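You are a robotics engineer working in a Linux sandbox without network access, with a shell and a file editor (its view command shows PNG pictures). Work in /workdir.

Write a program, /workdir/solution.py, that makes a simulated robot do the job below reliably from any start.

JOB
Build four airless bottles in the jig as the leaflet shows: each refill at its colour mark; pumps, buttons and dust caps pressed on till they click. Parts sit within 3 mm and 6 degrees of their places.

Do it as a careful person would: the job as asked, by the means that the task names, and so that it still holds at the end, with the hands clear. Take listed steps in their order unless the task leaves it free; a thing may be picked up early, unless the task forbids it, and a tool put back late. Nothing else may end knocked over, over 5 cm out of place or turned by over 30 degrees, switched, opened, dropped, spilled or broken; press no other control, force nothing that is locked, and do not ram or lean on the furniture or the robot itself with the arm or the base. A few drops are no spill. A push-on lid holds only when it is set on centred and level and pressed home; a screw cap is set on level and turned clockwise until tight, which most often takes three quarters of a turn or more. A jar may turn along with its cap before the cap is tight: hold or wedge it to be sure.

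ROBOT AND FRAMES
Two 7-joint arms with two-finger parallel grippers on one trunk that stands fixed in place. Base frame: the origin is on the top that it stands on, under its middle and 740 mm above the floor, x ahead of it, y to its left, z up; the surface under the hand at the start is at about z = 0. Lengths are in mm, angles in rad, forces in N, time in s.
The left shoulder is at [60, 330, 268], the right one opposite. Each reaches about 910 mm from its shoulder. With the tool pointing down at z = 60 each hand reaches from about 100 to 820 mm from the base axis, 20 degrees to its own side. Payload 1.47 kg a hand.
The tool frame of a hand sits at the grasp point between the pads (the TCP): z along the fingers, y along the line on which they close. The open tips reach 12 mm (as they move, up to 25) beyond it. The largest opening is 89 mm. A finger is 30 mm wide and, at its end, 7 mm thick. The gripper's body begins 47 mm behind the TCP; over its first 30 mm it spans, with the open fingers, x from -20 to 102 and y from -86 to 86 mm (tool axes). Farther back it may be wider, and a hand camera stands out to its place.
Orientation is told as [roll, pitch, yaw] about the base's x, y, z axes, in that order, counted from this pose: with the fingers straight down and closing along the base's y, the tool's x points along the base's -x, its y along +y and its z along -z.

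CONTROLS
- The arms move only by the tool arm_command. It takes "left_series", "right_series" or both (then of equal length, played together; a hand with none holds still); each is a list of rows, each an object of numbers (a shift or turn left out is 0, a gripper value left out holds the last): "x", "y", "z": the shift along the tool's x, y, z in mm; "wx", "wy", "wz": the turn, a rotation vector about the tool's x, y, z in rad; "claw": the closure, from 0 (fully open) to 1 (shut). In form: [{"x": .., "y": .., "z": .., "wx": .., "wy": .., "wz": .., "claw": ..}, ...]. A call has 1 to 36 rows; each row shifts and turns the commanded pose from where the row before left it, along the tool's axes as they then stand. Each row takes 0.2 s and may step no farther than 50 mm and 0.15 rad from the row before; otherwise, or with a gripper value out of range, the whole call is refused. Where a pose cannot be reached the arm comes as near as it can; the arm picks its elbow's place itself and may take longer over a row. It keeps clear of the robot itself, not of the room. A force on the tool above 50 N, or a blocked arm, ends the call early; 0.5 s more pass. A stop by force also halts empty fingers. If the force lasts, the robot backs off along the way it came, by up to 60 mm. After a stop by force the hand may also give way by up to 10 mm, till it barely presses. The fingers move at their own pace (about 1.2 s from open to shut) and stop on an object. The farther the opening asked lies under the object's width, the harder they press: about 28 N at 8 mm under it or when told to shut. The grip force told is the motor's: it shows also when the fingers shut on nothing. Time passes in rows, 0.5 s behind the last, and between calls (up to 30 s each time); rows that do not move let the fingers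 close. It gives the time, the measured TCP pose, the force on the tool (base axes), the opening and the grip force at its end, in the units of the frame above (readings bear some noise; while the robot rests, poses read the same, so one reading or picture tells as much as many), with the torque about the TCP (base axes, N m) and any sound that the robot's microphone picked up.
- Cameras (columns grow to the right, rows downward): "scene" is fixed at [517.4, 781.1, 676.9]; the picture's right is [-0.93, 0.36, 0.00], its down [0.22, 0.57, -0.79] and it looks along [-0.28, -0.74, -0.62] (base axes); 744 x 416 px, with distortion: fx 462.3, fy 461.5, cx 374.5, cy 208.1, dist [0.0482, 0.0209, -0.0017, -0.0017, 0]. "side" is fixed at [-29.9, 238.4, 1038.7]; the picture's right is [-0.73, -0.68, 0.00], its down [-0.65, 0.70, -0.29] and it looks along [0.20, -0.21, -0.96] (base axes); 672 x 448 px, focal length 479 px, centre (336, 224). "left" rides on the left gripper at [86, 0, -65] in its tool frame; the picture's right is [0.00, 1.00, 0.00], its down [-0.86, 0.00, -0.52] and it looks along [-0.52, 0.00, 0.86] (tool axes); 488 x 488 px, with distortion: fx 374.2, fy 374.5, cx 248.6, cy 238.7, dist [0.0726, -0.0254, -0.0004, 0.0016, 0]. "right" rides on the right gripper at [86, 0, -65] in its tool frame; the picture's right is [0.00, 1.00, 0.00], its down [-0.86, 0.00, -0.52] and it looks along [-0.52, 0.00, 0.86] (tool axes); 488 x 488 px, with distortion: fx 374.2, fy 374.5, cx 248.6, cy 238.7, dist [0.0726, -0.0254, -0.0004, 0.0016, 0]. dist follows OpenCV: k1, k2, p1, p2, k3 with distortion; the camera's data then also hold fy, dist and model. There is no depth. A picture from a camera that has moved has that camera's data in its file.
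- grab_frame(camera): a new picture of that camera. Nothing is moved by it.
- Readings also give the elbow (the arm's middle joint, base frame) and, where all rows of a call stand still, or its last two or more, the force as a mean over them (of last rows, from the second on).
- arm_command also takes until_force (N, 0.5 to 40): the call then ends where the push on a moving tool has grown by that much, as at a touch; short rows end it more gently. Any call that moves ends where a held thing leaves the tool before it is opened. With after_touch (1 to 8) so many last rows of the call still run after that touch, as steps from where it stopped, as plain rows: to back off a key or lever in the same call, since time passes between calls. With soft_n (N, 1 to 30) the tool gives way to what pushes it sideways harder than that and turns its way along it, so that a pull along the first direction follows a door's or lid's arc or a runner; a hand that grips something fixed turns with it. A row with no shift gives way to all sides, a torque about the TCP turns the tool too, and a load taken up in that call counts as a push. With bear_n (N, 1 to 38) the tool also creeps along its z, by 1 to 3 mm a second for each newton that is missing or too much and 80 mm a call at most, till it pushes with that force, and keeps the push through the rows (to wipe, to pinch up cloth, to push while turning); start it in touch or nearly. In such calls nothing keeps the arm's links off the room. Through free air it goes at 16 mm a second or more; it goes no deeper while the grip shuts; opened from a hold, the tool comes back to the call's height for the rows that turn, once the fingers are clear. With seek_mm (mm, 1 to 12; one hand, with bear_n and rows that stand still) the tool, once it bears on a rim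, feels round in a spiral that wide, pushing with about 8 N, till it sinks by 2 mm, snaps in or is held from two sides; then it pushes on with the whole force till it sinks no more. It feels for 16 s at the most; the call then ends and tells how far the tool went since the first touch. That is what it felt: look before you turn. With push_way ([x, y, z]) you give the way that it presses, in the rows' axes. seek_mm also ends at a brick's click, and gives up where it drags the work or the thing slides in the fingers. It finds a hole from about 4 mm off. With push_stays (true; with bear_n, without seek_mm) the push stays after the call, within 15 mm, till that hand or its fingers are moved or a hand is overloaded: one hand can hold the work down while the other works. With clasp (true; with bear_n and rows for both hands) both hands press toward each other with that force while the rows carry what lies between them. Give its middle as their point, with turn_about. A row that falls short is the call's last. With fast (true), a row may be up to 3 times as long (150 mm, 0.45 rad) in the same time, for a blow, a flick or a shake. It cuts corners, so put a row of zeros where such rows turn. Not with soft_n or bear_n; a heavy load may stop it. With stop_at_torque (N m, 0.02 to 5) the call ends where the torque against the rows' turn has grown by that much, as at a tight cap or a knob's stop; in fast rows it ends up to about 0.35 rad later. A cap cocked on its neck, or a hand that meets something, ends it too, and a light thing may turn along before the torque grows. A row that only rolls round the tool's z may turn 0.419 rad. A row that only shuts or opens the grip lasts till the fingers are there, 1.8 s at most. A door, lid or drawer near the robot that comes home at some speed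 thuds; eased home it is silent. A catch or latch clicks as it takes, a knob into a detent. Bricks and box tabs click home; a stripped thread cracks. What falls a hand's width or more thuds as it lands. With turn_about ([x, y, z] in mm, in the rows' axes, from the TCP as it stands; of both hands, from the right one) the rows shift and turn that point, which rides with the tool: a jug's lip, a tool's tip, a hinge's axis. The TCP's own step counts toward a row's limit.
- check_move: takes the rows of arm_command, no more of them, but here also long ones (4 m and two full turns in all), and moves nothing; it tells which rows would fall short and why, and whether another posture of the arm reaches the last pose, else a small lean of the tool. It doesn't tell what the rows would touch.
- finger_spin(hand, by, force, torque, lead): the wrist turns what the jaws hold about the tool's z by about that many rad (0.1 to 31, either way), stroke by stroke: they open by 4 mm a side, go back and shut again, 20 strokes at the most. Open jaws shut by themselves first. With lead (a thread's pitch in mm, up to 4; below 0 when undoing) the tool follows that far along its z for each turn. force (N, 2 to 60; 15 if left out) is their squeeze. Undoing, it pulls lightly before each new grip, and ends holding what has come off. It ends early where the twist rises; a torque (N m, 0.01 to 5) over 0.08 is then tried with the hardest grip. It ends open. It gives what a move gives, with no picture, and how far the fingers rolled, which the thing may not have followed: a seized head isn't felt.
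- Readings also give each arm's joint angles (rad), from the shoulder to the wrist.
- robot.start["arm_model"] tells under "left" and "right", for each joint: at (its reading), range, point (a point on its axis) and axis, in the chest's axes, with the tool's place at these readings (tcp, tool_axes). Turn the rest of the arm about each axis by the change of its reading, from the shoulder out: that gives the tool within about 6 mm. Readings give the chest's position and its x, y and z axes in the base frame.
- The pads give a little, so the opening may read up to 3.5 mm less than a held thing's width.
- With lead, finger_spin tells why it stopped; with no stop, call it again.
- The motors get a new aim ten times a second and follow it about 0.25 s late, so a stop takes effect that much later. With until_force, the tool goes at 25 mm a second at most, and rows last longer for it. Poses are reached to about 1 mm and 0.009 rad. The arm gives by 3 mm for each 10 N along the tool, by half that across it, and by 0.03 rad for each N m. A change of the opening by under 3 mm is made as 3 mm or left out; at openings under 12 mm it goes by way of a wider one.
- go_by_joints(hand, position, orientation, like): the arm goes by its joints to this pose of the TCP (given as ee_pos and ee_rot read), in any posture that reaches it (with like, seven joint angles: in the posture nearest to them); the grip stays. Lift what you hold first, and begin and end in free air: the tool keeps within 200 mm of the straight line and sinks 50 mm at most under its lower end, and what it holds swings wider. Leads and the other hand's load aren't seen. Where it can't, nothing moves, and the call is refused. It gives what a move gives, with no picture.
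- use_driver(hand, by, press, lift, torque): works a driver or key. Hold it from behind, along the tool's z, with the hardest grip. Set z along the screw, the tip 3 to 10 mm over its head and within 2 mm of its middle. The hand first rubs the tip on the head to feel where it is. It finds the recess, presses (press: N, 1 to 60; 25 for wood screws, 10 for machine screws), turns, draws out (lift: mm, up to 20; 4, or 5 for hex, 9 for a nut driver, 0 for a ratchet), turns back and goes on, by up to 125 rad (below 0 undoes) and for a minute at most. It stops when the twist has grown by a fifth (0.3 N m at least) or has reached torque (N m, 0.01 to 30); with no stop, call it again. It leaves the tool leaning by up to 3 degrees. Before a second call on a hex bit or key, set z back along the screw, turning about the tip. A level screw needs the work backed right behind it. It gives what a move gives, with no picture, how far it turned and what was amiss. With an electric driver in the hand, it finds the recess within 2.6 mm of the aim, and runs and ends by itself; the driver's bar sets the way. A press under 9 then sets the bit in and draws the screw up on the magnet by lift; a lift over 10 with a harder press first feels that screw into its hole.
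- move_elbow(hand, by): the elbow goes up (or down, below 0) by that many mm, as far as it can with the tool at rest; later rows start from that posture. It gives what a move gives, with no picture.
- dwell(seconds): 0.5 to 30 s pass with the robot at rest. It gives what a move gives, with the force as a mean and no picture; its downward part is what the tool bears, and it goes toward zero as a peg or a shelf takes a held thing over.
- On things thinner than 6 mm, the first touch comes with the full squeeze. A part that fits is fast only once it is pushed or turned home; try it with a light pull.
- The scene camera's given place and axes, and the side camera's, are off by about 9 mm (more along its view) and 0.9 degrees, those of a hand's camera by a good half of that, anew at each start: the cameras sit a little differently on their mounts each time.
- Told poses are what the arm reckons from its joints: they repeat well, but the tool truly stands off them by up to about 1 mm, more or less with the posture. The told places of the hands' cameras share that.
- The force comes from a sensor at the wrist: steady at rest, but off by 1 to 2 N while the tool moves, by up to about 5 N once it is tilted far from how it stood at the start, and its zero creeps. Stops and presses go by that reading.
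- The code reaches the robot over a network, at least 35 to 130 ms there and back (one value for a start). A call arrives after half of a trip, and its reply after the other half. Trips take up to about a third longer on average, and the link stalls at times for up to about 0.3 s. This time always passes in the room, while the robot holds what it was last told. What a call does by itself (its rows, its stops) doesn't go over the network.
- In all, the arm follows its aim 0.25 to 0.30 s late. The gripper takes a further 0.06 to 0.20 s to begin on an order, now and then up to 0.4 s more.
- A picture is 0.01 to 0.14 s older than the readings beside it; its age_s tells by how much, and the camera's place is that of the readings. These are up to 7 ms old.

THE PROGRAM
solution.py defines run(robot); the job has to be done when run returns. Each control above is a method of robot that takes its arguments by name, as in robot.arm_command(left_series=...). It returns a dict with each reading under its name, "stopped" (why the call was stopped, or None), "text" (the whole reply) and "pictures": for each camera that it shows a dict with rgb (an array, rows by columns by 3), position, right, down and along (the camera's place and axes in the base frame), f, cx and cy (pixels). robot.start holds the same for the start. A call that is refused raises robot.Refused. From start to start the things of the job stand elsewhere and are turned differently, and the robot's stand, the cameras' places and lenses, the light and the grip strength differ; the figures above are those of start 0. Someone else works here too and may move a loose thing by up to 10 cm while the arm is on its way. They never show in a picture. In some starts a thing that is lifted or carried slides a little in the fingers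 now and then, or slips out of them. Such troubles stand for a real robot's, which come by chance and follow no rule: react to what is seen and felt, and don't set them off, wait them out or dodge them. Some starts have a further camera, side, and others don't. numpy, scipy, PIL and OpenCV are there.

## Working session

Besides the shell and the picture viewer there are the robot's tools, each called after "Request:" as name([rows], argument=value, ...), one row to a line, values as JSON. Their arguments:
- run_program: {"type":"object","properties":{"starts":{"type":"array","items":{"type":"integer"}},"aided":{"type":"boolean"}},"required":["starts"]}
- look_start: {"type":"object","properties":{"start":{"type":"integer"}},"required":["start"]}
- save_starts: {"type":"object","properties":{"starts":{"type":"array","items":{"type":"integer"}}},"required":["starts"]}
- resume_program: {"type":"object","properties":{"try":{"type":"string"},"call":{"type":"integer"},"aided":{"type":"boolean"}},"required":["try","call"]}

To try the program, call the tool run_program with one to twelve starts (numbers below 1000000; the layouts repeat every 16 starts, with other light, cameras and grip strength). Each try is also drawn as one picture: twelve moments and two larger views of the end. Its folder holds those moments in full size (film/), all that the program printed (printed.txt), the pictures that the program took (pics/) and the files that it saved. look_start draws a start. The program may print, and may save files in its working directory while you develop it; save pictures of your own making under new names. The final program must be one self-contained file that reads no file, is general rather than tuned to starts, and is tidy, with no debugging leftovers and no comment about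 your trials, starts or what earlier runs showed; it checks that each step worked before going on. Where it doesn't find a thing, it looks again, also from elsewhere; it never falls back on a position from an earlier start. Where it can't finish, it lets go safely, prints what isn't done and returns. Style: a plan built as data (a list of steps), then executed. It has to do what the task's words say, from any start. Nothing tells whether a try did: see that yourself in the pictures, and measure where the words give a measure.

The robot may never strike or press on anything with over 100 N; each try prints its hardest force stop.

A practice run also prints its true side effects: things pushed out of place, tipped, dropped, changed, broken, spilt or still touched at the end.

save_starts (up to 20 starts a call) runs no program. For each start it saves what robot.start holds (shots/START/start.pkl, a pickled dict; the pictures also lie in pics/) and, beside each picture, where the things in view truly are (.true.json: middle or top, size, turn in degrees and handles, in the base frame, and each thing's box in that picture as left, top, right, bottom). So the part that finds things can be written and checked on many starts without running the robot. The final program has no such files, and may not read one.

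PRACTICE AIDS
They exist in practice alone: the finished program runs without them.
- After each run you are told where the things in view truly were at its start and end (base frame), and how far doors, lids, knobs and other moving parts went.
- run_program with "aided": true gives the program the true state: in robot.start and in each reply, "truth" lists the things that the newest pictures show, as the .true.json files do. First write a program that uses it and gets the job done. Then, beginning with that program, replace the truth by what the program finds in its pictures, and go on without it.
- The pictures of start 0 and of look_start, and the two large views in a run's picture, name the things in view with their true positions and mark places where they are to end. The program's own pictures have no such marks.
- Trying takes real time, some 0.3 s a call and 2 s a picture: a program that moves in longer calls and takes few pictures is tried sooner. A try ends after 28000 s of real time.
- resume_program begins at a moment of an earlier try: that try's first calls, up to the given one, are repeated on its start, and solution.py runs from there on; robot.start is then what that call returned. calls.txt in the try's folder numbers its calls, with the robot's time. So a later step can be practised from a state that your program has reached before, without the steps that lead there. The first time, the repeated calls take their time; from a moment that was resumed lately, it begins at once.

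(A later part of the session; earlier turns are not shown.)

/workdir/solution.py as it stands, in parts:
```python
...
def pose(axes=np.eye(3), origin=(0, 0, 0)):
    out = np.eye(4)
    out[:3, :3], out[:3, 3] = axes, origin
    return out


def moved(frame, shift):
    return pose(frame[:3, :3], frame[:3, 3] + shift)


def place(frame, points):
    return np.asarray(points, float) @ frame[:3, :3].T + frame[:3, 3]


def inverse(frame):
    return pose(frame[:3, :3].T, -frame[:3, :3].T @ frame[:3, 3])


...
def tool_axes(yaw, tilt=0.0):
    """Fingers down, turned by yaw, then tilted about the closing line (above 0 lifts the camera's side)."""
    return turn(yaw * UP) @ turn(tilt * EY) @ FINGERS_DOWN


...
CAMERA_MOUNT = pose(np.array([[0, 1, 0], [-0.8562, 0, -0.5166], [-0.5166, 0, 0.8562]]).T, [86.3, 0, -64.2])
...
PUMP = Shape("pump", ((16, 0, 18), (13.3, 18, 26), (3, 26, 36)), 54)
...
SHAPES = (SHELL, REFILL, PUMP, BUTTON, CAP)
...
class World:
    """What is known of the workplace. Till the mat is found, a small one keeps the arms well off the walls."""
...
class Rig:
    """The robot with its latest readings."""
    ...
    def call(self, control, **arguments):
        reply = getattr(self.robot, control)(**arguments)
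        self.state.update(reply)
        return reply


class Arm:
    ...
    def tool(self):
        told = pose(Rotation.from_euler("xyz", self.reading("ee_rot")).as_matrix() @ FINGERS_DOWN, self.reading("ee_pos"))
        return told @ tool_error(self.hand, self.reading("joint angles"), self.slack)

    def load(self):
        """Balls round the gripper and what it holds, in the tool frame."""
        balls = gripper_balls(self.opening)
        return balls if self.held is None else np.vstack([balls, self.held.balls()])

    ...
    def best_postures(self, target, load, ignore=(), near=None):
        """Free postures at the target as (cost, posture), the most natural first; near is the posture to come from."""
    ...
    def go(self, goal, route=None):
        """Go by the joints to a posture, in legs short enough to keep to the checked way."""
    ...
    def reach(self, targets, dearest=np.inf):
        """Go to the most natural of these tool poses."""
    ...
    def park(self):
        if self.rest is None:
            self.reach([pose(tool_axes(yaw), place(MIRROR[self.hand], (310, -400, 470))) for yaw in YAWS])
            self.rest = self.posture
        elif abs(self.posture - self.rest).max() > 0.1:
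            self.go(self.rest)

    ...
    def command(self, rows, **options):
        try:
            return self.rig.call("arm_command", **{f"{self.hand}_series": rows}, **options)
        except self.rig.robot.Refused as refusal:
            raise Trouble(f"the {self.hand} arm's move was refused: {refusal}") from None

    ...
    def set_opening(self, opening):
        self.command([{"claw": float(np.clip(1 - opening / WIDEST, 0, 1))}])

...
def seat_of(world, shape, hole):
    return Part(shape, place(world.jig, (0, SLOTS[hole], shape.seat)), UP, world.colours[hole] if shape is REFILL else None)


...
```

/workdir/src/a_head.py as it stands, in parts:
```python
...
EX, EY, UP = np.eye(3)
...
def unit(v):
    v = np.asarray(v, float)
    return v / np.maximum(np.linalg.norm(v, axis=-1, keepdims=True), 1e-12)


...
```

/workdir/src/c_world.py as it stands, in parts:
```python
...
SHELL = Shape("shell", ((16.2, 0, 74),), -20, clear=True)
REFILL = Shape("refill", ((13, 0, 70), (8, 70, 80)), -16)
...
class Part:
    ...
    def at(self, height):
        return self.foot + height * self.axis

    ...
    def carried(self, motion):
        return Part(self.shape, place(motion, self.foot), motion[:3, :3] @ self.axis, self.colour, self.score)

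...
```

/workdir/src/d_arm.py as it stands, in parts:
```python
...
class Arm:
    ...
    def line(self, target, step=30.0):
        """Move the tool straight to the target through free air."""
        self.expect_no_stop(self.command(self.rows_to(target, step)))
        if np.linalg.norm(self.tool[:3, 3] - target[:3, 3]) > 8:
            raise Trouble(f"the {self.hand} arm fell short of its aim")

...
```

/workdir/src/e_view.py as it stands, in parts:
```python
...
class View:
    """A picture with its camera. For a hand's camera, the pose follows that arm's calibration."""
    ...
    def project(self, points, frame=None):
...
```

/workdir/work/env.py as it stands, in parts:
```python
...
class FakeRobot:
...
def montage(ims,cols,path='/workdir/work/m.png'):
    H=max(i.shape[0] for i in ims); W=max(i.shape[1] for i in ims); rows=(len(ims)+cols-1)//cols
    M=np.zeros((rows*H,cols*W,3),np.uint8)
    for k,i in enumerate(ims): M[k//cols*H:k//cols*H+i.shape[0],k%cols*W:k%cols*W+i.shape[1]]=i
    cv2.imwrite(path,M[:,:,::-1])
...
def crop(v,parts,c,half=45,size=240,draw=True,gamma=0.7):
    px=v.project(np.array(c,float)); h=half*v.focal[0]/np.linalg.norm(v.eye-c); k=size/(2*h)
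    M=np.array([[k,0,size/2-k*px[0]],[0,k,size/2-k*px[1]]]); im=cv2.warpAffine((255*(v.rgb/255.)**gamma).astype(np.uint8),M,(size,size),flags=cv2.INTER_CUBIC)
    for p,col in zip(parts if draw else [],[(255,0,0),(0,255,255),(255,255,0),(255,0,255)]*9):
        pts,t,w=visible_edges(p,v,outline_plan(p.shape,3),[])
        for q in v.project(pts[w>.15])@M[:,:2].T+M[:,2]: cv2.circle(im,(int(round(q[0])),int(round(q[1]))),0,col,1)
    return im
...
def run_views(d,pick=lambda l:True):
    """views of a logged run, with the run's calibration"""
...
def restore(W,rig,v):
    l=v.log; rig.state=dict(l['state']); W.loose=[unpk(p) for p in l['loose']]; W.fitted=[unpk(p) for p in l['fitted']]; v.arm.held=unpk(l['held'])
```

View /workdir/runs/016_start1/film.png

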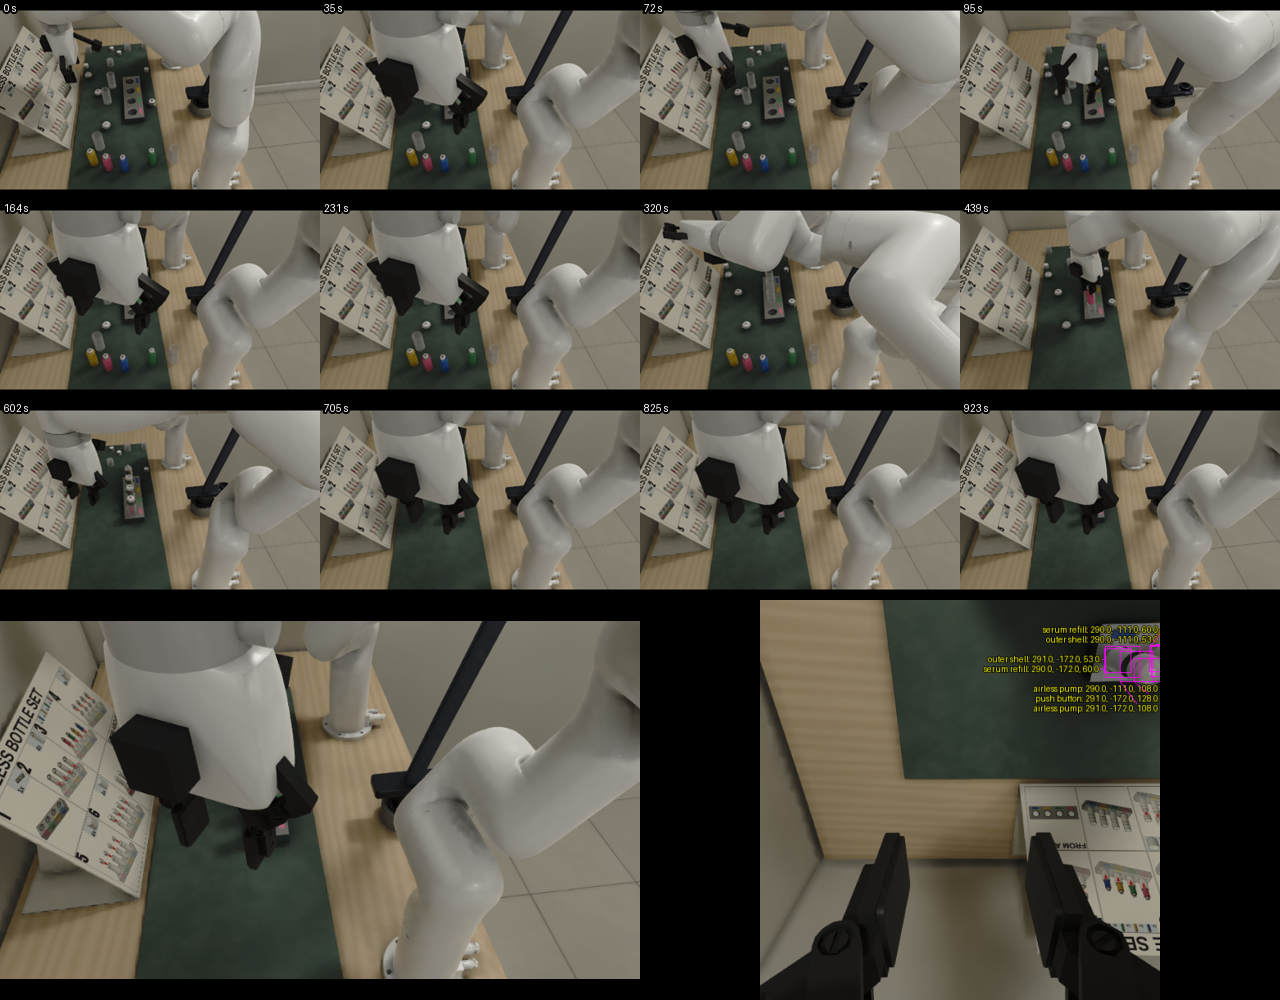

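```bash
cd /workdir; f=runs/016_start1/out.txt; grep -e '< measure_hold' -e '< push' -e seek -e '> press' -e REFUSED $f | cut -c1-190 | sed 's/stopped in row/row/'; awk '/> fit_part  dust cap 0/,/< fit_part/' $f | cut -c1-150 | grep -F ' . '
```

```text
[ 154  237.0]    < measure_hold [0.15 0.04 0.09] shell[ 0.   0.2 39.4][ 0.02 -0.   -1.  ](0.82) 0.0s
[ 174  259.3]    < measure_hold [0.14 0.03 0.02] shell[-0.   0.4 41. ][-0.01 -0.   -1.  ](0.65) 0.0s
[ 176  260.3]    < measure_hold [0.01 0.05 0.03] shell[-0.5  0.6 42.4][-0. -0. -1.](0.70) 0.0s
[ 198  285.3]    < measure_hold [-0.07 -0.1  -0.12] shell[ 0.6 -0.4 39.3][-0.  0. -1.](0.69) 0.0s
[ 201  301.4]       . r 3 {'bear_n': 8, 'seek_mm': 3} [287.6 -52.5  93.3] F [ 0.4 -0.5  1.6] w 31.9  row 3 (right hand): it sank and bears again, or is held from two sides; the co
[ 219  333.1] REFUSED go_by_joints it found no way there; nothing moved {'left': array([ 1.72, -0.63, -0.52,  2.61,  1.75, -0.45, -2.12]), 'right': array([-0.91, -0.66,  0.33,  1.86,  0.21, 
[ 224  339.4]    < measure_hold [ 0.34 -0.1  -0.03] shell[-0.4  0.1 39.8][ 0.01 -0.   -1.  ](0.77) 0.0s
[ 242  361.9]    < measure_hold [-1.24 -0.51  0.  ] refill[ 0.4 -0.1 43.2][ 0.01 -0.   -1.  ](0.60) 0.0s
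[ 262  385.5]    < measure_hold [-0.34 -0.79 -0.03] refill[ 0.1 -0.2 43.4][ 0.01  0.   -1.  ](0.63) 0.0s
[ 285  412.5]    < measure_hold [ 0.3  -0.28 -0.02] refill[-1.7  0.1 45.7][ 0.02 -0.   -1.  ](0.67) 0.0s
[ 287  413.4]    < measure_hold [ 0.38 -0.38 -0.04] refill[-1.4  0.  45.6][ 0.03 -0.   -1.  ](0.68) 0.0s
[ 307  437.3]    < measure_hold [ 0.22 -0.15  0.03] refill[ 0.2  0.4 42.9][ 0.01 -0.   -1.  ](0.54) 0.0s
[ 328  463.1]    < measure_hold [-0.4  -0.3   0.01] pump[-1.   0.  12.5][-0.04  0.   -1.  ](0.58) 0.0s
[ 330  465.0]    < measure_hold [-0.27 -0.25  0.03] pump[-1.   0.2 12.6][-0.04  0.   -1.  ](0.54) 0.0s
[ 344  481.7]   < push True  0.0s
[ 360  500.0]    < measure_hold [-0.37 -0.07  0.05] pump[-1.4 -0.  12.4][-0.04 -0.   -1.  ](0.57) 0.0s
[ 362  501.0]    < measure_hold [-0.01 -0.22  0.04] pump[-1.5 -0.1 12.6][-0.04 -0.   -1.  ](0.57) 0.0s
[ 380  521.5]   < push True  0.1s
[ 395  541.0]    < measure_hold [ 0.13 -0.72 -0.03] pump[-0.8  0.1 12.4][-0.03  0.   -1.  ](0.55) 0.0s
[ 397  542.0]    < measure_hold [ 0.23 -0.51 -0.05] pump[-0.8  0.1 12.5][-0.04  0.   -1.  ](0.54) 0.0s
[ 411  557.6]   < push True  0.0s
[ 429  579.4]    < measure_hold [ 0.16 -0.76  0.04] pump[-0.5  0.2 11.1][ 0.01  0.   -1.  ](0.46) 0.0s
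[ 444  597.0]   < push True  0.0s
[ 464  625.8] REFUSED go_by_joints it found no way there; nothing moved {'left': array([-0.07, -0.61, -0.11,  1.87, -0.07,  1.87, -2.27]), 'right': array([ 1.52, -0.78, -0.7 ,  2.68,  2.05, 
[ 470  633.3]    < measure_hold [ 0.37 -1.07 -0.09] button[-1.6  0.1 23. ][-0.01  0.   -1.  ](0.66) 0.0s
[ 472  634.3]    < measure_hold [ 0.57 -1.08 -0.08] button[-2.2  0.1 23.6][-0.02 -0.   -1.  ](0.67) 0.0s
[ 489  653.5]   < push True  0.0s
[ 505  672.4]    < measure_hold [ 0.68 -0.76 -0.07] button[ 2.1 -0.1 21. ][ 0.01  0.   -1.  ](0.63) 0.0s
[ 512  681.1]   < push True  0.0s
[ 529  702.0]    < measure_hold [ 0.45 -0.06 -0.03] button[ 0.6 -0.1 21.7][ 0.  0. -1.](0.38) 0.0s
[ 542  716.6]   < push True  0.0s
[ 559  737.0]    < measure_hold [ 0.65 -0.65 -0.04] button[ 0.4  0.  21.8][ 0.01 -0.   -1.  ](0.53) 0.0s
[ 578  759.1]   < push True  0.1s
[ 594  777.0]    < measure_hold [ 1.   -0.66  0.  ] dust cap[ 0.8  0.2 22.7][ 0. -0. -1.](0.65) 0.0s
[ 601  787.7]       . r 3 {'bear_n': 8, 'seek_mm': 3} [ 292.  -172.3  148.8] F [-0.2 -0.4  1.3] w 32.5  row 3 (right hand): it sank and bears again, or is held from two sides; the
[ 611  799.9]   < push True  0.0s
[ 627  818.0]    < measure_hold [ 0.98 -0.32 -0.02] dust cap[-1.2  0.1 24.4][-0. -0. -1.](0.67) 0.0s
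[ 629  818.9]    < measure_hold [ 0.87 -0.55 -0.02] dust cap[-1.3  0.2 24.5][-0. -0. -1.](0.66) 0.0s
[ 644  837.5]   < push True  0.0s
[ 660  857.9]    < measure_hold [ 1.17 -0.26 -0.03] dust cap[ 0.3  0.2 23.9][-0.01 -0.   -1.  ](0.66) 0.0s
[ 662  858.9]    < measure_hold [ 0.98 -0.39 -0.01] dust cap[ 0.2  0.3 24. ][-0.01 -0.   -1.  ](0.65) 0.0s
[ 673  872.7]   < push True  0.0s
[ 690  893.3]    < measure_hold [ 0.41  0.89 -0.03] dust cap[-0.4 -0.  25.8][-0.01  0.   -1.  ](0.58) 0.0s
[ 692  894.2]    < measure_hold [ 0.56  0.89 -0.02] dust cap[-0.5 -0.  25.9][-0.01  0.   -1.  ](0.59) 0.0s
[ 695  900.5]       . r 3 {'bear_n': 8, 'seek_mm': 3} [291.4  16.2 149.2] F [-0.3 -0.8  2. ] w 32.9  row 3 (right hand): it sank and bears again, or is held from two sides; the co
[ 707  914.9]   < push True  0.1s
[ 584  766.0]       . r 1  [ 377.8 -340.5  143.5] F [ 0.2 -0.3 -0.1] w 50.8   
[ 586  767.1]       . r 2  [ 376.7 -341.5   94.3] F [ 0.2 -0.5  0.1] w 50.8   
[ 588  769.9]       . r 10 {'until_force': 4.0} [ 378.  -342.9   48.1] F [-0.3 -0.4 -0.2] w 50.8   
[ 589  770.7]       . r 1  [ 377.  -342.5   49.1] F [-0.2 -0.4  0. ] w 50.8   
[ 590  772.7]       . r 1  [ 376.8 -342.5   49.1] F [-0.1 -0.6  0. ] w 32.5   
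[ 591  774.3]       . r 5  [ 377.6 -343.6  143.8] F [ 0.1 -0.5 -0.2] w 32.5   
[ 593  777.0]       . r 3  [ 289.9 -172.7  197.2] F [ 0.  -0.4  0.3] w 32.5   
[ 595  778.2]       . r 2  [ 289.7 -171.6  178.5] F [ 0.3 -0.4 -0.2] w 32.5   
[ 596  779.0]       . r 1  [ 290.6 -173.1  178.4] F [ 0.  -0.5 -0.1] w 32.5   
[ 597  779.8]       . r 1  [ 290.7 -171.8  178.3] F [ 0.  -0.4  0.4] w 32.5   
[ 598  780.7]       . r 1  [ 289.6 -172.7  178.1] F [-0.2 -0.6 -0.2] w 32.5   
[ 599  781.5]       . r 1  [ 291.  -172.3  177.9] F [ 0.  -0.5  0.2] w 32.5   
[ 600  783.6]       . r 7 {'until_force': 5} [ 290.8 -172.1  154.1] F [ 0.2 -1.   0.8] w 32.5  stopped in row 7 (right hand): the force on the tool ch
[ 601  787.7]       . r 3 {'bear_n': 8, 'seek_mm': 3} [ 292.  -172.3  148.8] F [-0.2 -0.4  1.3] w 32.5  stopped in row 3 (right hand): it sank and bea
[ 602  788.9]       . r 1 {'until_force': 5} [ 291.8 -172.   148.8] F [-0.2 -0.8  1.2] w 32.5  stopped in row 1 (right hand): the force on the tool ch
[ 603  790.1]       . r 3  [ 292.3 -171.8  148.7] F [-0.6 -1.3  4.4] w 32.5   
[ 604  791.4]       . r 3  [ 292.4 -172.   148.6] F [-1.  -1.6  6.4] w 32.5   
[ 605  792.6]       . r 3  [ 292.8 -171.8  148.1] F [-1.5 -2.   9.9] w 32.5   
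[ 606  793.8]       . r 3  [ 292.7 -171.5  148. ] F [-0.8 -2.5 11.8] w 32.5   
[ 607  795.0]       . r 3  [ 292.8 -171.7  147.9] F [-1.4 -1.7 13.1] w 32.5   
[ 608  796.3]       . r 3  [ 291.9 -172.1  146.9] F [-2.1 -3.7 16.3] w 32.5 snap  
[ 609  797.5]       . r 3  [ 291.  -172.7  147.3] F [ 0.7 -0.9  3.9] w 32.5   
[ 610  798.7]       . r 3  [ 291.1 -172.4  147.3] F [ 0.5 -1.8  3.9] w 32.5   
[ 611  799.9]       . r 3  [ 291.5 -172.4  147.4] F [ 0.1 -1.2  2.6] w 32.5   
[ 612  801.2]       . r 1  [ 291.3 -172.3  146.3] F [ 0.  -0.2 -0.1] w 50.5   
[ 613  802.5]       . r 3  [ 291.2 -172.4  207.2] F [ 0.  -0.5 -0.5] w 50.5   
```

```bash
cd /workdir && cat > work/t_hold.py <<'EOF'
import re,sys,numpy as np
for d in sys.argv[1:]:
    txt=open(d+'/out.txt').read()
    for blk in txt.split('> fit_part')[1:]:
        name=blk.split('\n')[0].strip(); ms=re.findall(r'< measure_hold \[([^\]]*)\] [a-z ]*\[([^\]]*)\](\[[^\]]*\])',blk)
        snap=re.findall(r'\[([^\]\[]*)\] F \[([^\]]*)\] w [\d.]+ snap',blk)
        tcp=re.findall(r'\. [lr] \d+ (?:\{[^}]*\})? ?\[([^\]]*)\] F \[[^\]]*\] w ([\d.]+)',blk)
        conf=re.findall(r'< confirm None [a-z ]*\[([^\]]*)\]',blk)
        i=next((i for i,t in enumerate(tcp) if float(t[1])<36),None)
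        if i is None or not ms: continue
        f=lambda s:np.array(s.split(),float)
        exp=f(tcp[i][0])-f(conf[-1]); mid={'s':53,'r':60,'p':108,'b':127.5,'d':124.5}[name[0]]
        j=max(k for k,t in enumerate(tcp) if float(t[1])<36 and float(t[1])>15)
        print(f'{name:11s} expect z {exp[2]:.1f} off {np.hypot(*exp[:2]):.1f} seen',f(ms[-1][1]),ms[-1][2],'contact %.1f'%((f(snap[0][0]) if snap else f(tcp[j][0]))[2]-mid),'F',snap[0][1] if snap else '')
EOF
python3 work/t_hold.py runs/016_start1
cat > work/x1.py <<'EOF'
def run(robot):
    np.set_printoptions(suppress=True,precision=2,linewidth=200)
    rig=Rig(robot,World()); a=rig.arms['right']; a.reach([pose(tool_axes(2.5),[290,-100,200])]); T=a.tool; print(T[:3,3])
    def rel(): return place(inverse(T),a.tool[:3,3])
    for name,rows,n in (('zero',[{}],4),('x.25',[{'x':.25}],12),('z5',[{'z':5}],8),('z-5',[{'z':-5}],8),('z5x4',[{'z':5}]*4,2),('z-5x4',[{'z':-5}]*4,2)):
        out=[]
        for i in range(n): a.command(rows); out.append(rel())
        print(name,'\n',np.array(out).T)
EOF
cat src/[a-d]_*.py work/x1.py > solution.py
```

```text
shell 0     expect z 39.9 off 0.4 seen [ 0.   0.2 39.4] [ 0.02 -0.   -1.  ] contact 39.9 F 
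shell 1     expect z 39.7 off 0.5 seen [-0.5  0.6 42.4] [-0. -0. -1.] contact 41.6 F 
shell 2     expect z 39.3 off 0.6 seen [ 0.6 -0.4 39.3] [-0.  0. -1.] contact 39.5 F 
shell 3     expect z 40.2 off 0.7 seen [-0.4  0.1 39.8] [ 0.01 -0.   -1.  ] contact 39.3 F 
refill 0    expect z 44.1 off 0.3 seen [ 0.4 -0.1 43.2] [ 0.01 -0.   -1.  ] contact 57.2 F 
refill 1    expect z 43.7 off 0.4 seen [ 0.1 -0.2 43.4] [ 0.01  0.   -1.  ] contact 55.5 F 
refill 2    expect z 43.8 off 0.5 seen [-1.4  0.  45.6] [ 0.03 -0.   -1.  ] contact 57.9 F 
refill 3    expect z 43.7 off 0.3 seen [ 0.2  0.4 42.9] [ 0.01 -0.   -1.  ] contact 55.9 F 
pump 0      expect z 10.7 off 0.3 seen [-1.   0.2 12.6] [-0.04  0.   -1.  ] contact 10.6 F -1.4  1.8 11.9
pump 1      expect z 11.1 off 0.8 seen [-1.5 -0.1 12.6] [-0.04 -0.   -1.  ] contact 10.3 F -1.   1.7 20.2
pump 2      expect z 10.9 off 0.2 seen [-0.8  0.1 12.5] [-0.04  0.   -1.  ] contact 10.4 F -3.7  2.9 15.7
pump 3      expect z 10.8 off 0.8 seen [-0.5  0.2 11.1] [ 0.01  0.   -1.  ] contact 10.9 F -1.9  6.2 20.4
button 0    expect z 21.1 off 0.6 seen [-2.2  0.1 23.6] [-0.02 -0.   -1.  ] contact 19.7 F -0.9 -0.6 16.8
button 1    expect z 21.3 off 0.9 seen [ 2.1 -0.1 21. ] [ 0.01  0.   -1.  ] contact 21.2 F -0.9 -2.2 10.3
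button 2    expect z 21.0 off 0.3 seen [ 0.6 -0.1 21.7] [ 0.  0. -1.] contact 20.8 F  0.6 -2.4 11.1
button 3    expect z 21.0 off 0.4 seen [ 0.4  0.  21.8] [ 0.01 -0.   -1.  ] contact 20.4 F  0.  -1.6 21.5
dust cap 0  expect z 22.6 off 0.1 seen [ 0.8  0.2 22.7] [ 0. -0. -1.] contact 22.4 F -2.1 -3.7 16.3
dust cap 1  expect z 22.0 off 0.8 seen [-1.3  0.2 24.5] [-0. -0. -1.] contact 21.6 F -0.8 -1.7 18.4
dust cap 2  expect z 22.0 off 0.7 seen [ 0.2  0.3 24. ] [-0.01 -0.   -1.  ] contact 21.4 F -1.1 -1.2 14.1
dust cap 3  expect z 23.3 off 0.3 seen [-0.5 -0.  25.9] [-0.01  0.   -1.  ] contact 23.1 F -0.7 -1.9 18. 
```

Request:
resume_program(try="014_start1", call=2)

```text
start 1: the program ran to its end; ended at 39 s after 39 calls; force stops 0; side effects: none; picture: runs/017_start1/film.png
truly, at the start (base frame, mm): outer shell middle [164.0, 224.0, 37.0], turned 137.0 degrees; serum refill middle [382.0, 229.0, 50.0], turned 14.0 degrees; outer shell middle [370.0, -178.0, 47.0], turned -26.0 degrees; serum refill middle [238.0, 230.0, 50.0], turned 159.0 degrees; outer shell middle [390.0, -81.0, 47.0], turned -91.0 degrees; serum refill middle [431.0, 203.0, 50.0], turned -144.0 degrees; outer shell middle [414.0, 142.0, 47.0], turned -18.0 degrees; serum refill middle [330.0, 241.0, 50.0], turned -96.0 degrees; airless pump middle [206.0, -39.0, 28.0], turned -164.0 degrees; push button middle [207.0, -269.0, 19.0], turned 104.0 degrees; dust cap middle [196.0, -473.0, 27.0], turned -114.0 degrees; airless pump middle [391.0, 58.0, 28.0], turned 77.0 degrees; push button middle [371.0, -473.0, 19.0], turned -151.0 degrees; dust cap middle [492.0, -472.0, 27.0], turned 173.0 degrees; airless pump middle [428.0, -129.0, 28.0], turned 79.0 degrees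; push button middle [495.0, -340.0, 19.0], turned 60.0 degrees
truly, at the end (base frame, mm): outer shell middle [164.0, 224.0, 37.0], turned 137.0 degrees; serum refill middle [382.0, 229.0, 50.0], turned 14.0 degrees; outer shell middle [370.0, -178.0, 47.0], turned -26.0 degrees; serum refill middle [238.0, 230.0, 50.0], turned 159.0 degrees; outer shell middle [390.0, -81.0, 47.0], turned -91.0 degrees; serum refill middle [431.0, 203.0, 50.0], turned -144.0 degrees; outer shell middle [414.0, 142.0, 47.0], turned -18.0 degrees; serum refill middle [330.0, 241.0, 50.0], turned -96.0 degrees; airless pump middle [206.0, -39.0, 28.0], turned -164.0 degrees; push button middle [207.0, -269.0, 19.0], turned 104.0 degrees; dust cap middle [196.0, -473.0, 27.0], turned -114.0 degrees; airless pump middle [391.0, 58.0, 28.0], turned 77.0 degrees; push button middle [371.0, -473.0, 19.0], turned -151.0 degrees; dust cap middle [492.0, -472.0, 27.0], turned 173.0 degrees; airless pump middle [428.0, -129.0, 28.0], turned 79.0 degrees; push button middle [495.0, -340.0, 19.0], turned 60.0 degrees
[ 289.3 -100.1  199.2]
zero 
 [[ 0.58  0.58  0.58  0.58]
 [-0.06 -0.06 -0.06 -0.06]
 [-0.3  -0.3  -0.3  -0.3 ]]
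x.25 
 [[ 0.58  0.58  0.58  1.58  1.44  1.44  1.44  1.44  1.44  2.43  2.82  2.74]
 [-0.06 -0.06 -0.06 -0.55 -0.57 -0.57 -0.57 -0.57 -0.57 -0.93 -0.23 -0.17]
 [-0.3  -0.3  -0.3  -0.49 -0.49 -0.49 -0.49 -0.49 -0.49 -0.49 -0.39 -0.39]]
z5 
 [[ 2.93  2.94  3.11  2.87  2.67  2.9   3.18  3.13]
 [-0.56 -0.33 -0.58 -0.53 -0.26 -0.07 -0.15 -0.37]
 [ 4.01  9.31 14.31 19.31 24.11 29.31 34.51 39.11]]
z-5 
 [[ 2.53  2.28  2.41  3.29  3.13  3.22  2.87  2.88]
 [-0.54 -0.23 -0.44 -0.47 -0.22 -0.28 -0.64 -0.15]
 [34.01 29.61 24.31 19.21 13.61  9.61  3.91 -0.39]]
z5x4 
 [[ 2.71  2.82]
 [-0.41 -0.27]
 [19.31 39.21]]
z-5x4 
 [[ 2.96  2.74]
 [-0.23 -0.17]
 [19.71 -0.99]]
```

```bash
cd /workdir; cat > work/v2.py <<'EOF'
exec(open('/workdir/work/env.py').read())
W,rig,V=run_views(sys.argv[1],lambda l:'aim' in l['stack'])
ims=[]; seen=set()
for v in V:
    restore(W,rig,v); h=v.arm.held; k=(h.shape.name,len(W.fitted))
    if k in seen or len(W.fitted)%4 not in (0,2) or h.shape in (SHELL,REFILL): continue
    seen.add(k); p=h.carried(v.tool); ims.append(crop(v,[p],p.at(-5),38,480))
montage(ims,3)
EOF
python3 work/v2.py 016
```

```text
(no output)
```

View /workdir/work/m.png

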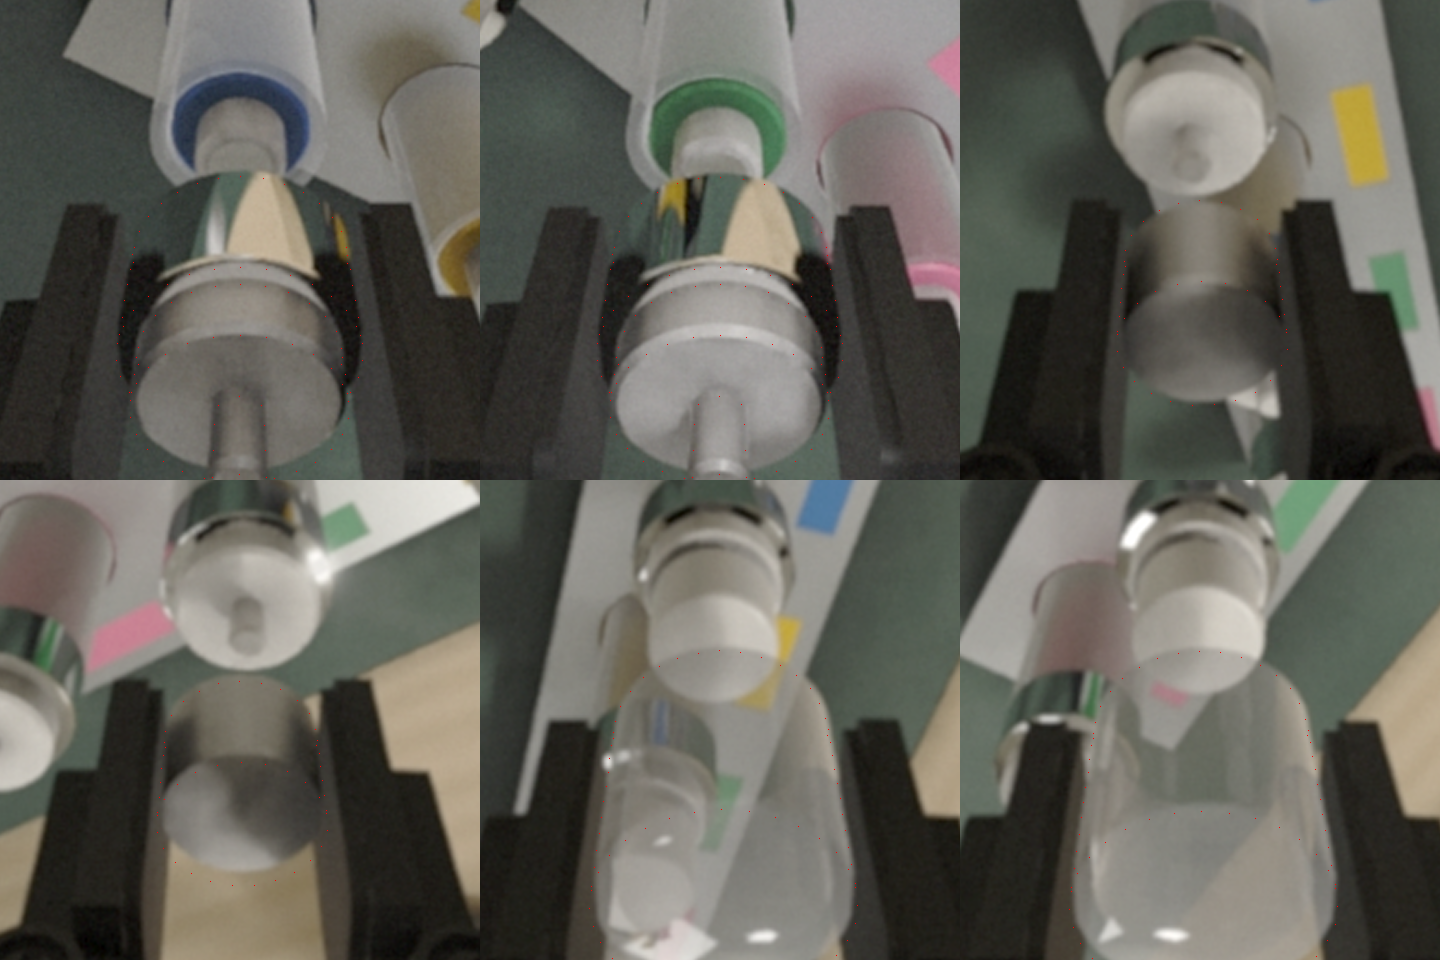

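```bash
cd /workdir && grep -e '> fit_part' runs/016_start1/out.txt | cut -c1-40 | tr '\n' ' '; cat > work/x1.py <<'EOF'
import pickle
def run(robot):
    L,w,m=pickle.load(open('/workdir/runs/016_start1/log.pkl','rb')) if False else pickle.loads(DATA)
    W=World(*w); rig=Rig(robot,W); out=[]
    for h in m: rig.arms[h].mount,rig.arms[h].slack=m[h]
    W.fitted=[seat_of(W,s,i) for s in SHAPES for i in range(4)]
    for a in (rig.arms['right'],rig.arms['left']): a.park()
    a.set_opening(89)
    for hole in (1,2,3):
        c=seat_of(W,PUMP,hole).at(15)
        for dist,tilts,yaws in ((150,(-0.95,-0.85,-0.75),(0,-0.3,-0.6,-0.9,3.14,-2.8,-2.5,-2.2)),):
            for tilt in tilts:
                fr=[pose(tool_axes(y,tilt)) for y in yaws]; T=[moved(f,c-place(f@CAMERA_MOUNT,(0,0,dist))) for f in fr]
                o=sorted((o for t in T for o in a.best_postures(t,a.load())[:1]),key=lambda o:o[0])
                if o:
                    try: a.go(o[0][1])
                    except NoWay: continue
                    p=rig.call('grab_frame',camera='left')['pictures']['left']; out.append((hole,{k:v for k,v in rig.state.items() if k not in('pictures','text')},p)); break
    pickle.dump(out,open('log.pkl','wb')); print(len(out))
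EOF
python3 - <<'EOF'
import pickle
L,w,m=pickle.load(open('/workdir/runs/016_start1/log.pkl','rb'))
open('/workdir/work/x1.py','a').write('DATA=%r\n'%pickle.dumps((None,w,m)))
EOF
cat src/[a-j]_*.py work/x1.py > solution.py
```

```text
[ 143  222.4] > fit_part  shell 0 [ 163  245.8] > fit_part  shell 1 [ 185  269.1] > fit_part  shell 2 [ 205  306.0] > fit_part  shell 3 [ 229  344.7] > fit_part  refill 0 [ 251  372.3] > fit_part  refill 1 [ 271  395.6] > fit_part  refill 2 [ 296  424.4] > fit_part  refill 3 [ 316  447.6] > fit_part  pump 0 [ 347  484.2] > fit_part  pump 1 [ 383  524.6] > fit_part  pump 2 [ 414  560.0] > fit_part  pump 3 [ 447  599.5] > fit_part  button 0 [ 492  656.0] > fit_part  button 1 [ 515  684.0] > fit_part  button 2 [ 545  719.1] > fit_part  button 3 [ 581  761.6] > fit_part  dust cap 0 [ 614  802.5] > fit_part  dust cap 1 [ 647  840.0] > fit_part  dust cap 2 [ 676  875.4] > fit_part  dust cap 3 
```

Request:
resume_program(try="016_start1", call=414)

```text
start 1: the program ran to its end; ended at 578 s after 13 calls; force stops 0; side effects: none; picture: runs/018_start1/film.png
truly, at the start (base frame, mm): outer shell middle [164.0, 224.0, 37.0], turned 137.0 degrees; serum refill middle [382.0, 229.0, 50.0], turned 14.0 degrees; outer shell middle [370.0, -178.0, 47.0], turned -26.0 degrees; serum refill middle [238.0, 230.0, 50.0], turned 159.0 degrees; outer shell middle [390.0, -81.0, 47.0], turned -91.0 degrees; serum refill middle [431.0, 203.0, 50.0], turned -144.0 degrees; outer shell middle [414.0, 142.0, 47.0], turned -18.0 degrees; serum refill middle [330.0, 241.0, 50.0], turned -96.0 degrees; airless pump middle [206.0, -39.0, 28.0], turned -164.0 degrees; push button middle [207.0, -269.0, 19.0], turned 104.0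 degrees; dust cap middle [196.0, -473.0, 27.0], turned -114.0 degrees; airless pump middle [391.0, 58.0, 28.0], turned 77.0 degrees; push button middle [371.0, -473.0, 19.0], turned -151.0 degrees; dust cap middle [492.0, -472.0, 27.0], turned 173.0 degrees; airless pump middle [428.0, -129.0, 28.0], turned 79.0 degrees; push button middle [495.0, -340.0, 19.0], turned 60.0 degrees
truly, at the end (base frame, mm): outer shell middle [290.0, 14.0, 53.0], turned 60.0 degrees; serum refill middle [290.0, 14.0, 60.0], turned -74.0 degrees; outer shell middle [291.0, -173.0, 53.0], turned -42.0 degrees; serum refill middle [291.0, -48.0, 60.0], turned 143.0 degrees; outer shell middle [290.0, -110.0, 53.0], turned -151.0 degrees; serum refill middle [289.0, -110.0, 60.0], turned 170.0 degrees; outer shell middle [291.0, -49.0, 53.0], turned -45.0 degrees; serum refill middle [291.0, -173.0, 60.0], turned -128.0 degrees; airless pump middle [290.0, -110.0, 108.0], turned -149.0 degrees; push button middle [207.0, -269.0, 19.0], turned 104.0 degrees; dust cap middle [196.0, -473.0, 27.0], turned -114.0 degrees; airless pump middle [291.0, -49.0, 108.0], turned 47.0 degrees; push button middle [371.0, -473.0, 19.0], turned -151.0 degrees; dust cap middle [492.0, -472.0, 27.0], turned 173.0 degrees; airless pump middle [291.0, -173.0, 108.0], turned 79.0 degrees; push button middle [495.0, -340.0, 19.0], turned 60.0 degrees
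3
```

Request:
resume_program(try="016_start1", call=676)

```text
start 1: the program ran to its end; ended at 895 s after 13 calls; force stops 0; side effects: none; picture: runs/019_start1/film.png
truly, at the start (base frame, mm): outer shell middle [164.0, 224.0, 37.0], turned 137.0 degrees; serum refill middle [382.0, 229.0, 50.0], turned 14.0 degrees; outer shell middle [370.0, -178.0, 47.0], turned -26.0 degrees; serum refill middle [238.0, 230.0, 50.0], turned 159.0 degrees; outer shell middle [390.0, -81.0, 47.0], turned -91.0 degrees; serum refill middle [431.0, 203.0, 50.0], turned -144.0 degrees; outer shell middle [414.0, 142.0, 47.0], turned -18.0 degrees; serum refill middle [330.0, 241.0, 50.0], turned -96.0 degrees; airless pump middle [206.0, -39.0, 28.0], turned -164.0 degrees; push button middle [207.0, -269.0, 19.0], turned 104.0 degrees; dust cap middle [196.0, -473.0, 27.0], turned -114.0 degrees; airless pump middle [391.0, 58.0, 28.0], turned 77.0 degrees; push button middle [371.0, -473.0, 19.0], turned -151.0 degrees; dust cap middle [492.0, -472.0, 27.0], turned 173.0 degrees; airless pump middle [428.0, -129.0, 28.0], turned 79.0 degrees; push button middle [495.0, -340.0, 19.0], turned 60.0 degrees
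truly, at the end (base frame, mm): outer shell middle [290.0, 13.0, 53.0], turned 60.0 degrees; serum refill middle [290.0, 12.0, 60.0], turned -74.0 degrees; outer shell middle [290.0, -173.0, 53.0], turned -42.0 degrees; serum refill middle [290.0, -48.0, 60.0], turned 143.0 degrees; outer shell middle [290.0, -111.0, 53.0], turned -151.0 degrees; serum refill middle [290.0, -111.0, 60.0], turned 170.0 degrees; outer shell middle [290.0, -49.0, 53.0], turned -45.0 degrees; serum refill middle [290.0, -173.0, 60.0], turned -127.0 degrees; airless pump middle [290.0, -111.0, 108.0], turned -150.0 degrees; push button middle [290.0, -173.0, 128.0], turned -136.0 degrees; dust cap middle [291.0, -49.0, 126.0], turned -70.0 degrees; airless pump middle [290.0, -49.0, 108.0], turned 47.0 degrees; push button middle [290.0, 13.0, 128.0], turned -76.0 degrees; dust cap middle [492.0, -472.0, 27.0], turned 173.0 degrees; airless pump middle [290.0, -173.0, 108.0], turned 79.0 degrees; push button middle [290.0, -110.0, 129.0], turned 127.0 degrees
3
```

```bash
cd /workdir && cat > work/v3.py <<'EOF'
exec(open('/workdir/work/env.py').read())
L,w,m=pickle.load(open('/workdir/runs/016_start1/log.pkl','rb')); W=World(*w); ims=[]
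for d,holes in (('018',(2,3)),('019',(2,3))):
    O=pickle.load(open(f'runs/{d}_start1/log.pkl','rb')); rig=Rig(FakeRobot(O[0][1]),W)
    for h in m: rig.arms[h].mount,rig.arms[h].slack=m[h]
    for hole,st,p in O:
        if hole not in holes: continue
        rig.state=st; v=View(p,rig.arms['left']); c=seat_of(W,SHELL,hole).foot*[1,1,0]
        to=unit((v.eye-c)*[1,1,0]); side=np.cross(UP,to); print(v.eye,np.linalg.norm((v.eye-c)[:2]))
        R,Z=np.meshgrid(np.arange(-19,19,.1),np.arange(146,78,-.1)); px=v.project(c+R[...,None]*side+Z[...,None]*UP).astype(np.float32)
        im=cv2.remap((255*(v.rgb/255.)**.7).astype(np.uint8),px[...,0],px[...,1],cv2.INTER_CUBIC)
        for z in range(80,146,2): cv2.line(im,(0,(146-z)*10),(12 if z%10 else 28,(146-z)*10),(255,0,0),1)
        for z in range(80,146,10): cv2.putText(im,str(z),(0,(146-z)*10-3),0,.4,(255,255,0))
        for r in range(-18,19,2): cv2.line(im,(190+r*10,0),(190+r*10,10 if r%10 else 24),(255,0,0),1)
        ims.append(im)
montage(ims,4)
EOF
python3 work/v3.py
```

```text
[438.34 -48.6  115.64] 148.84569589183877
[438.62  13.12 116.61] 149.1064109762406
[438.74 -50.   116.23] 149.25116121446177
[438.31  12.72 115.91] 148.80560203580202
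```

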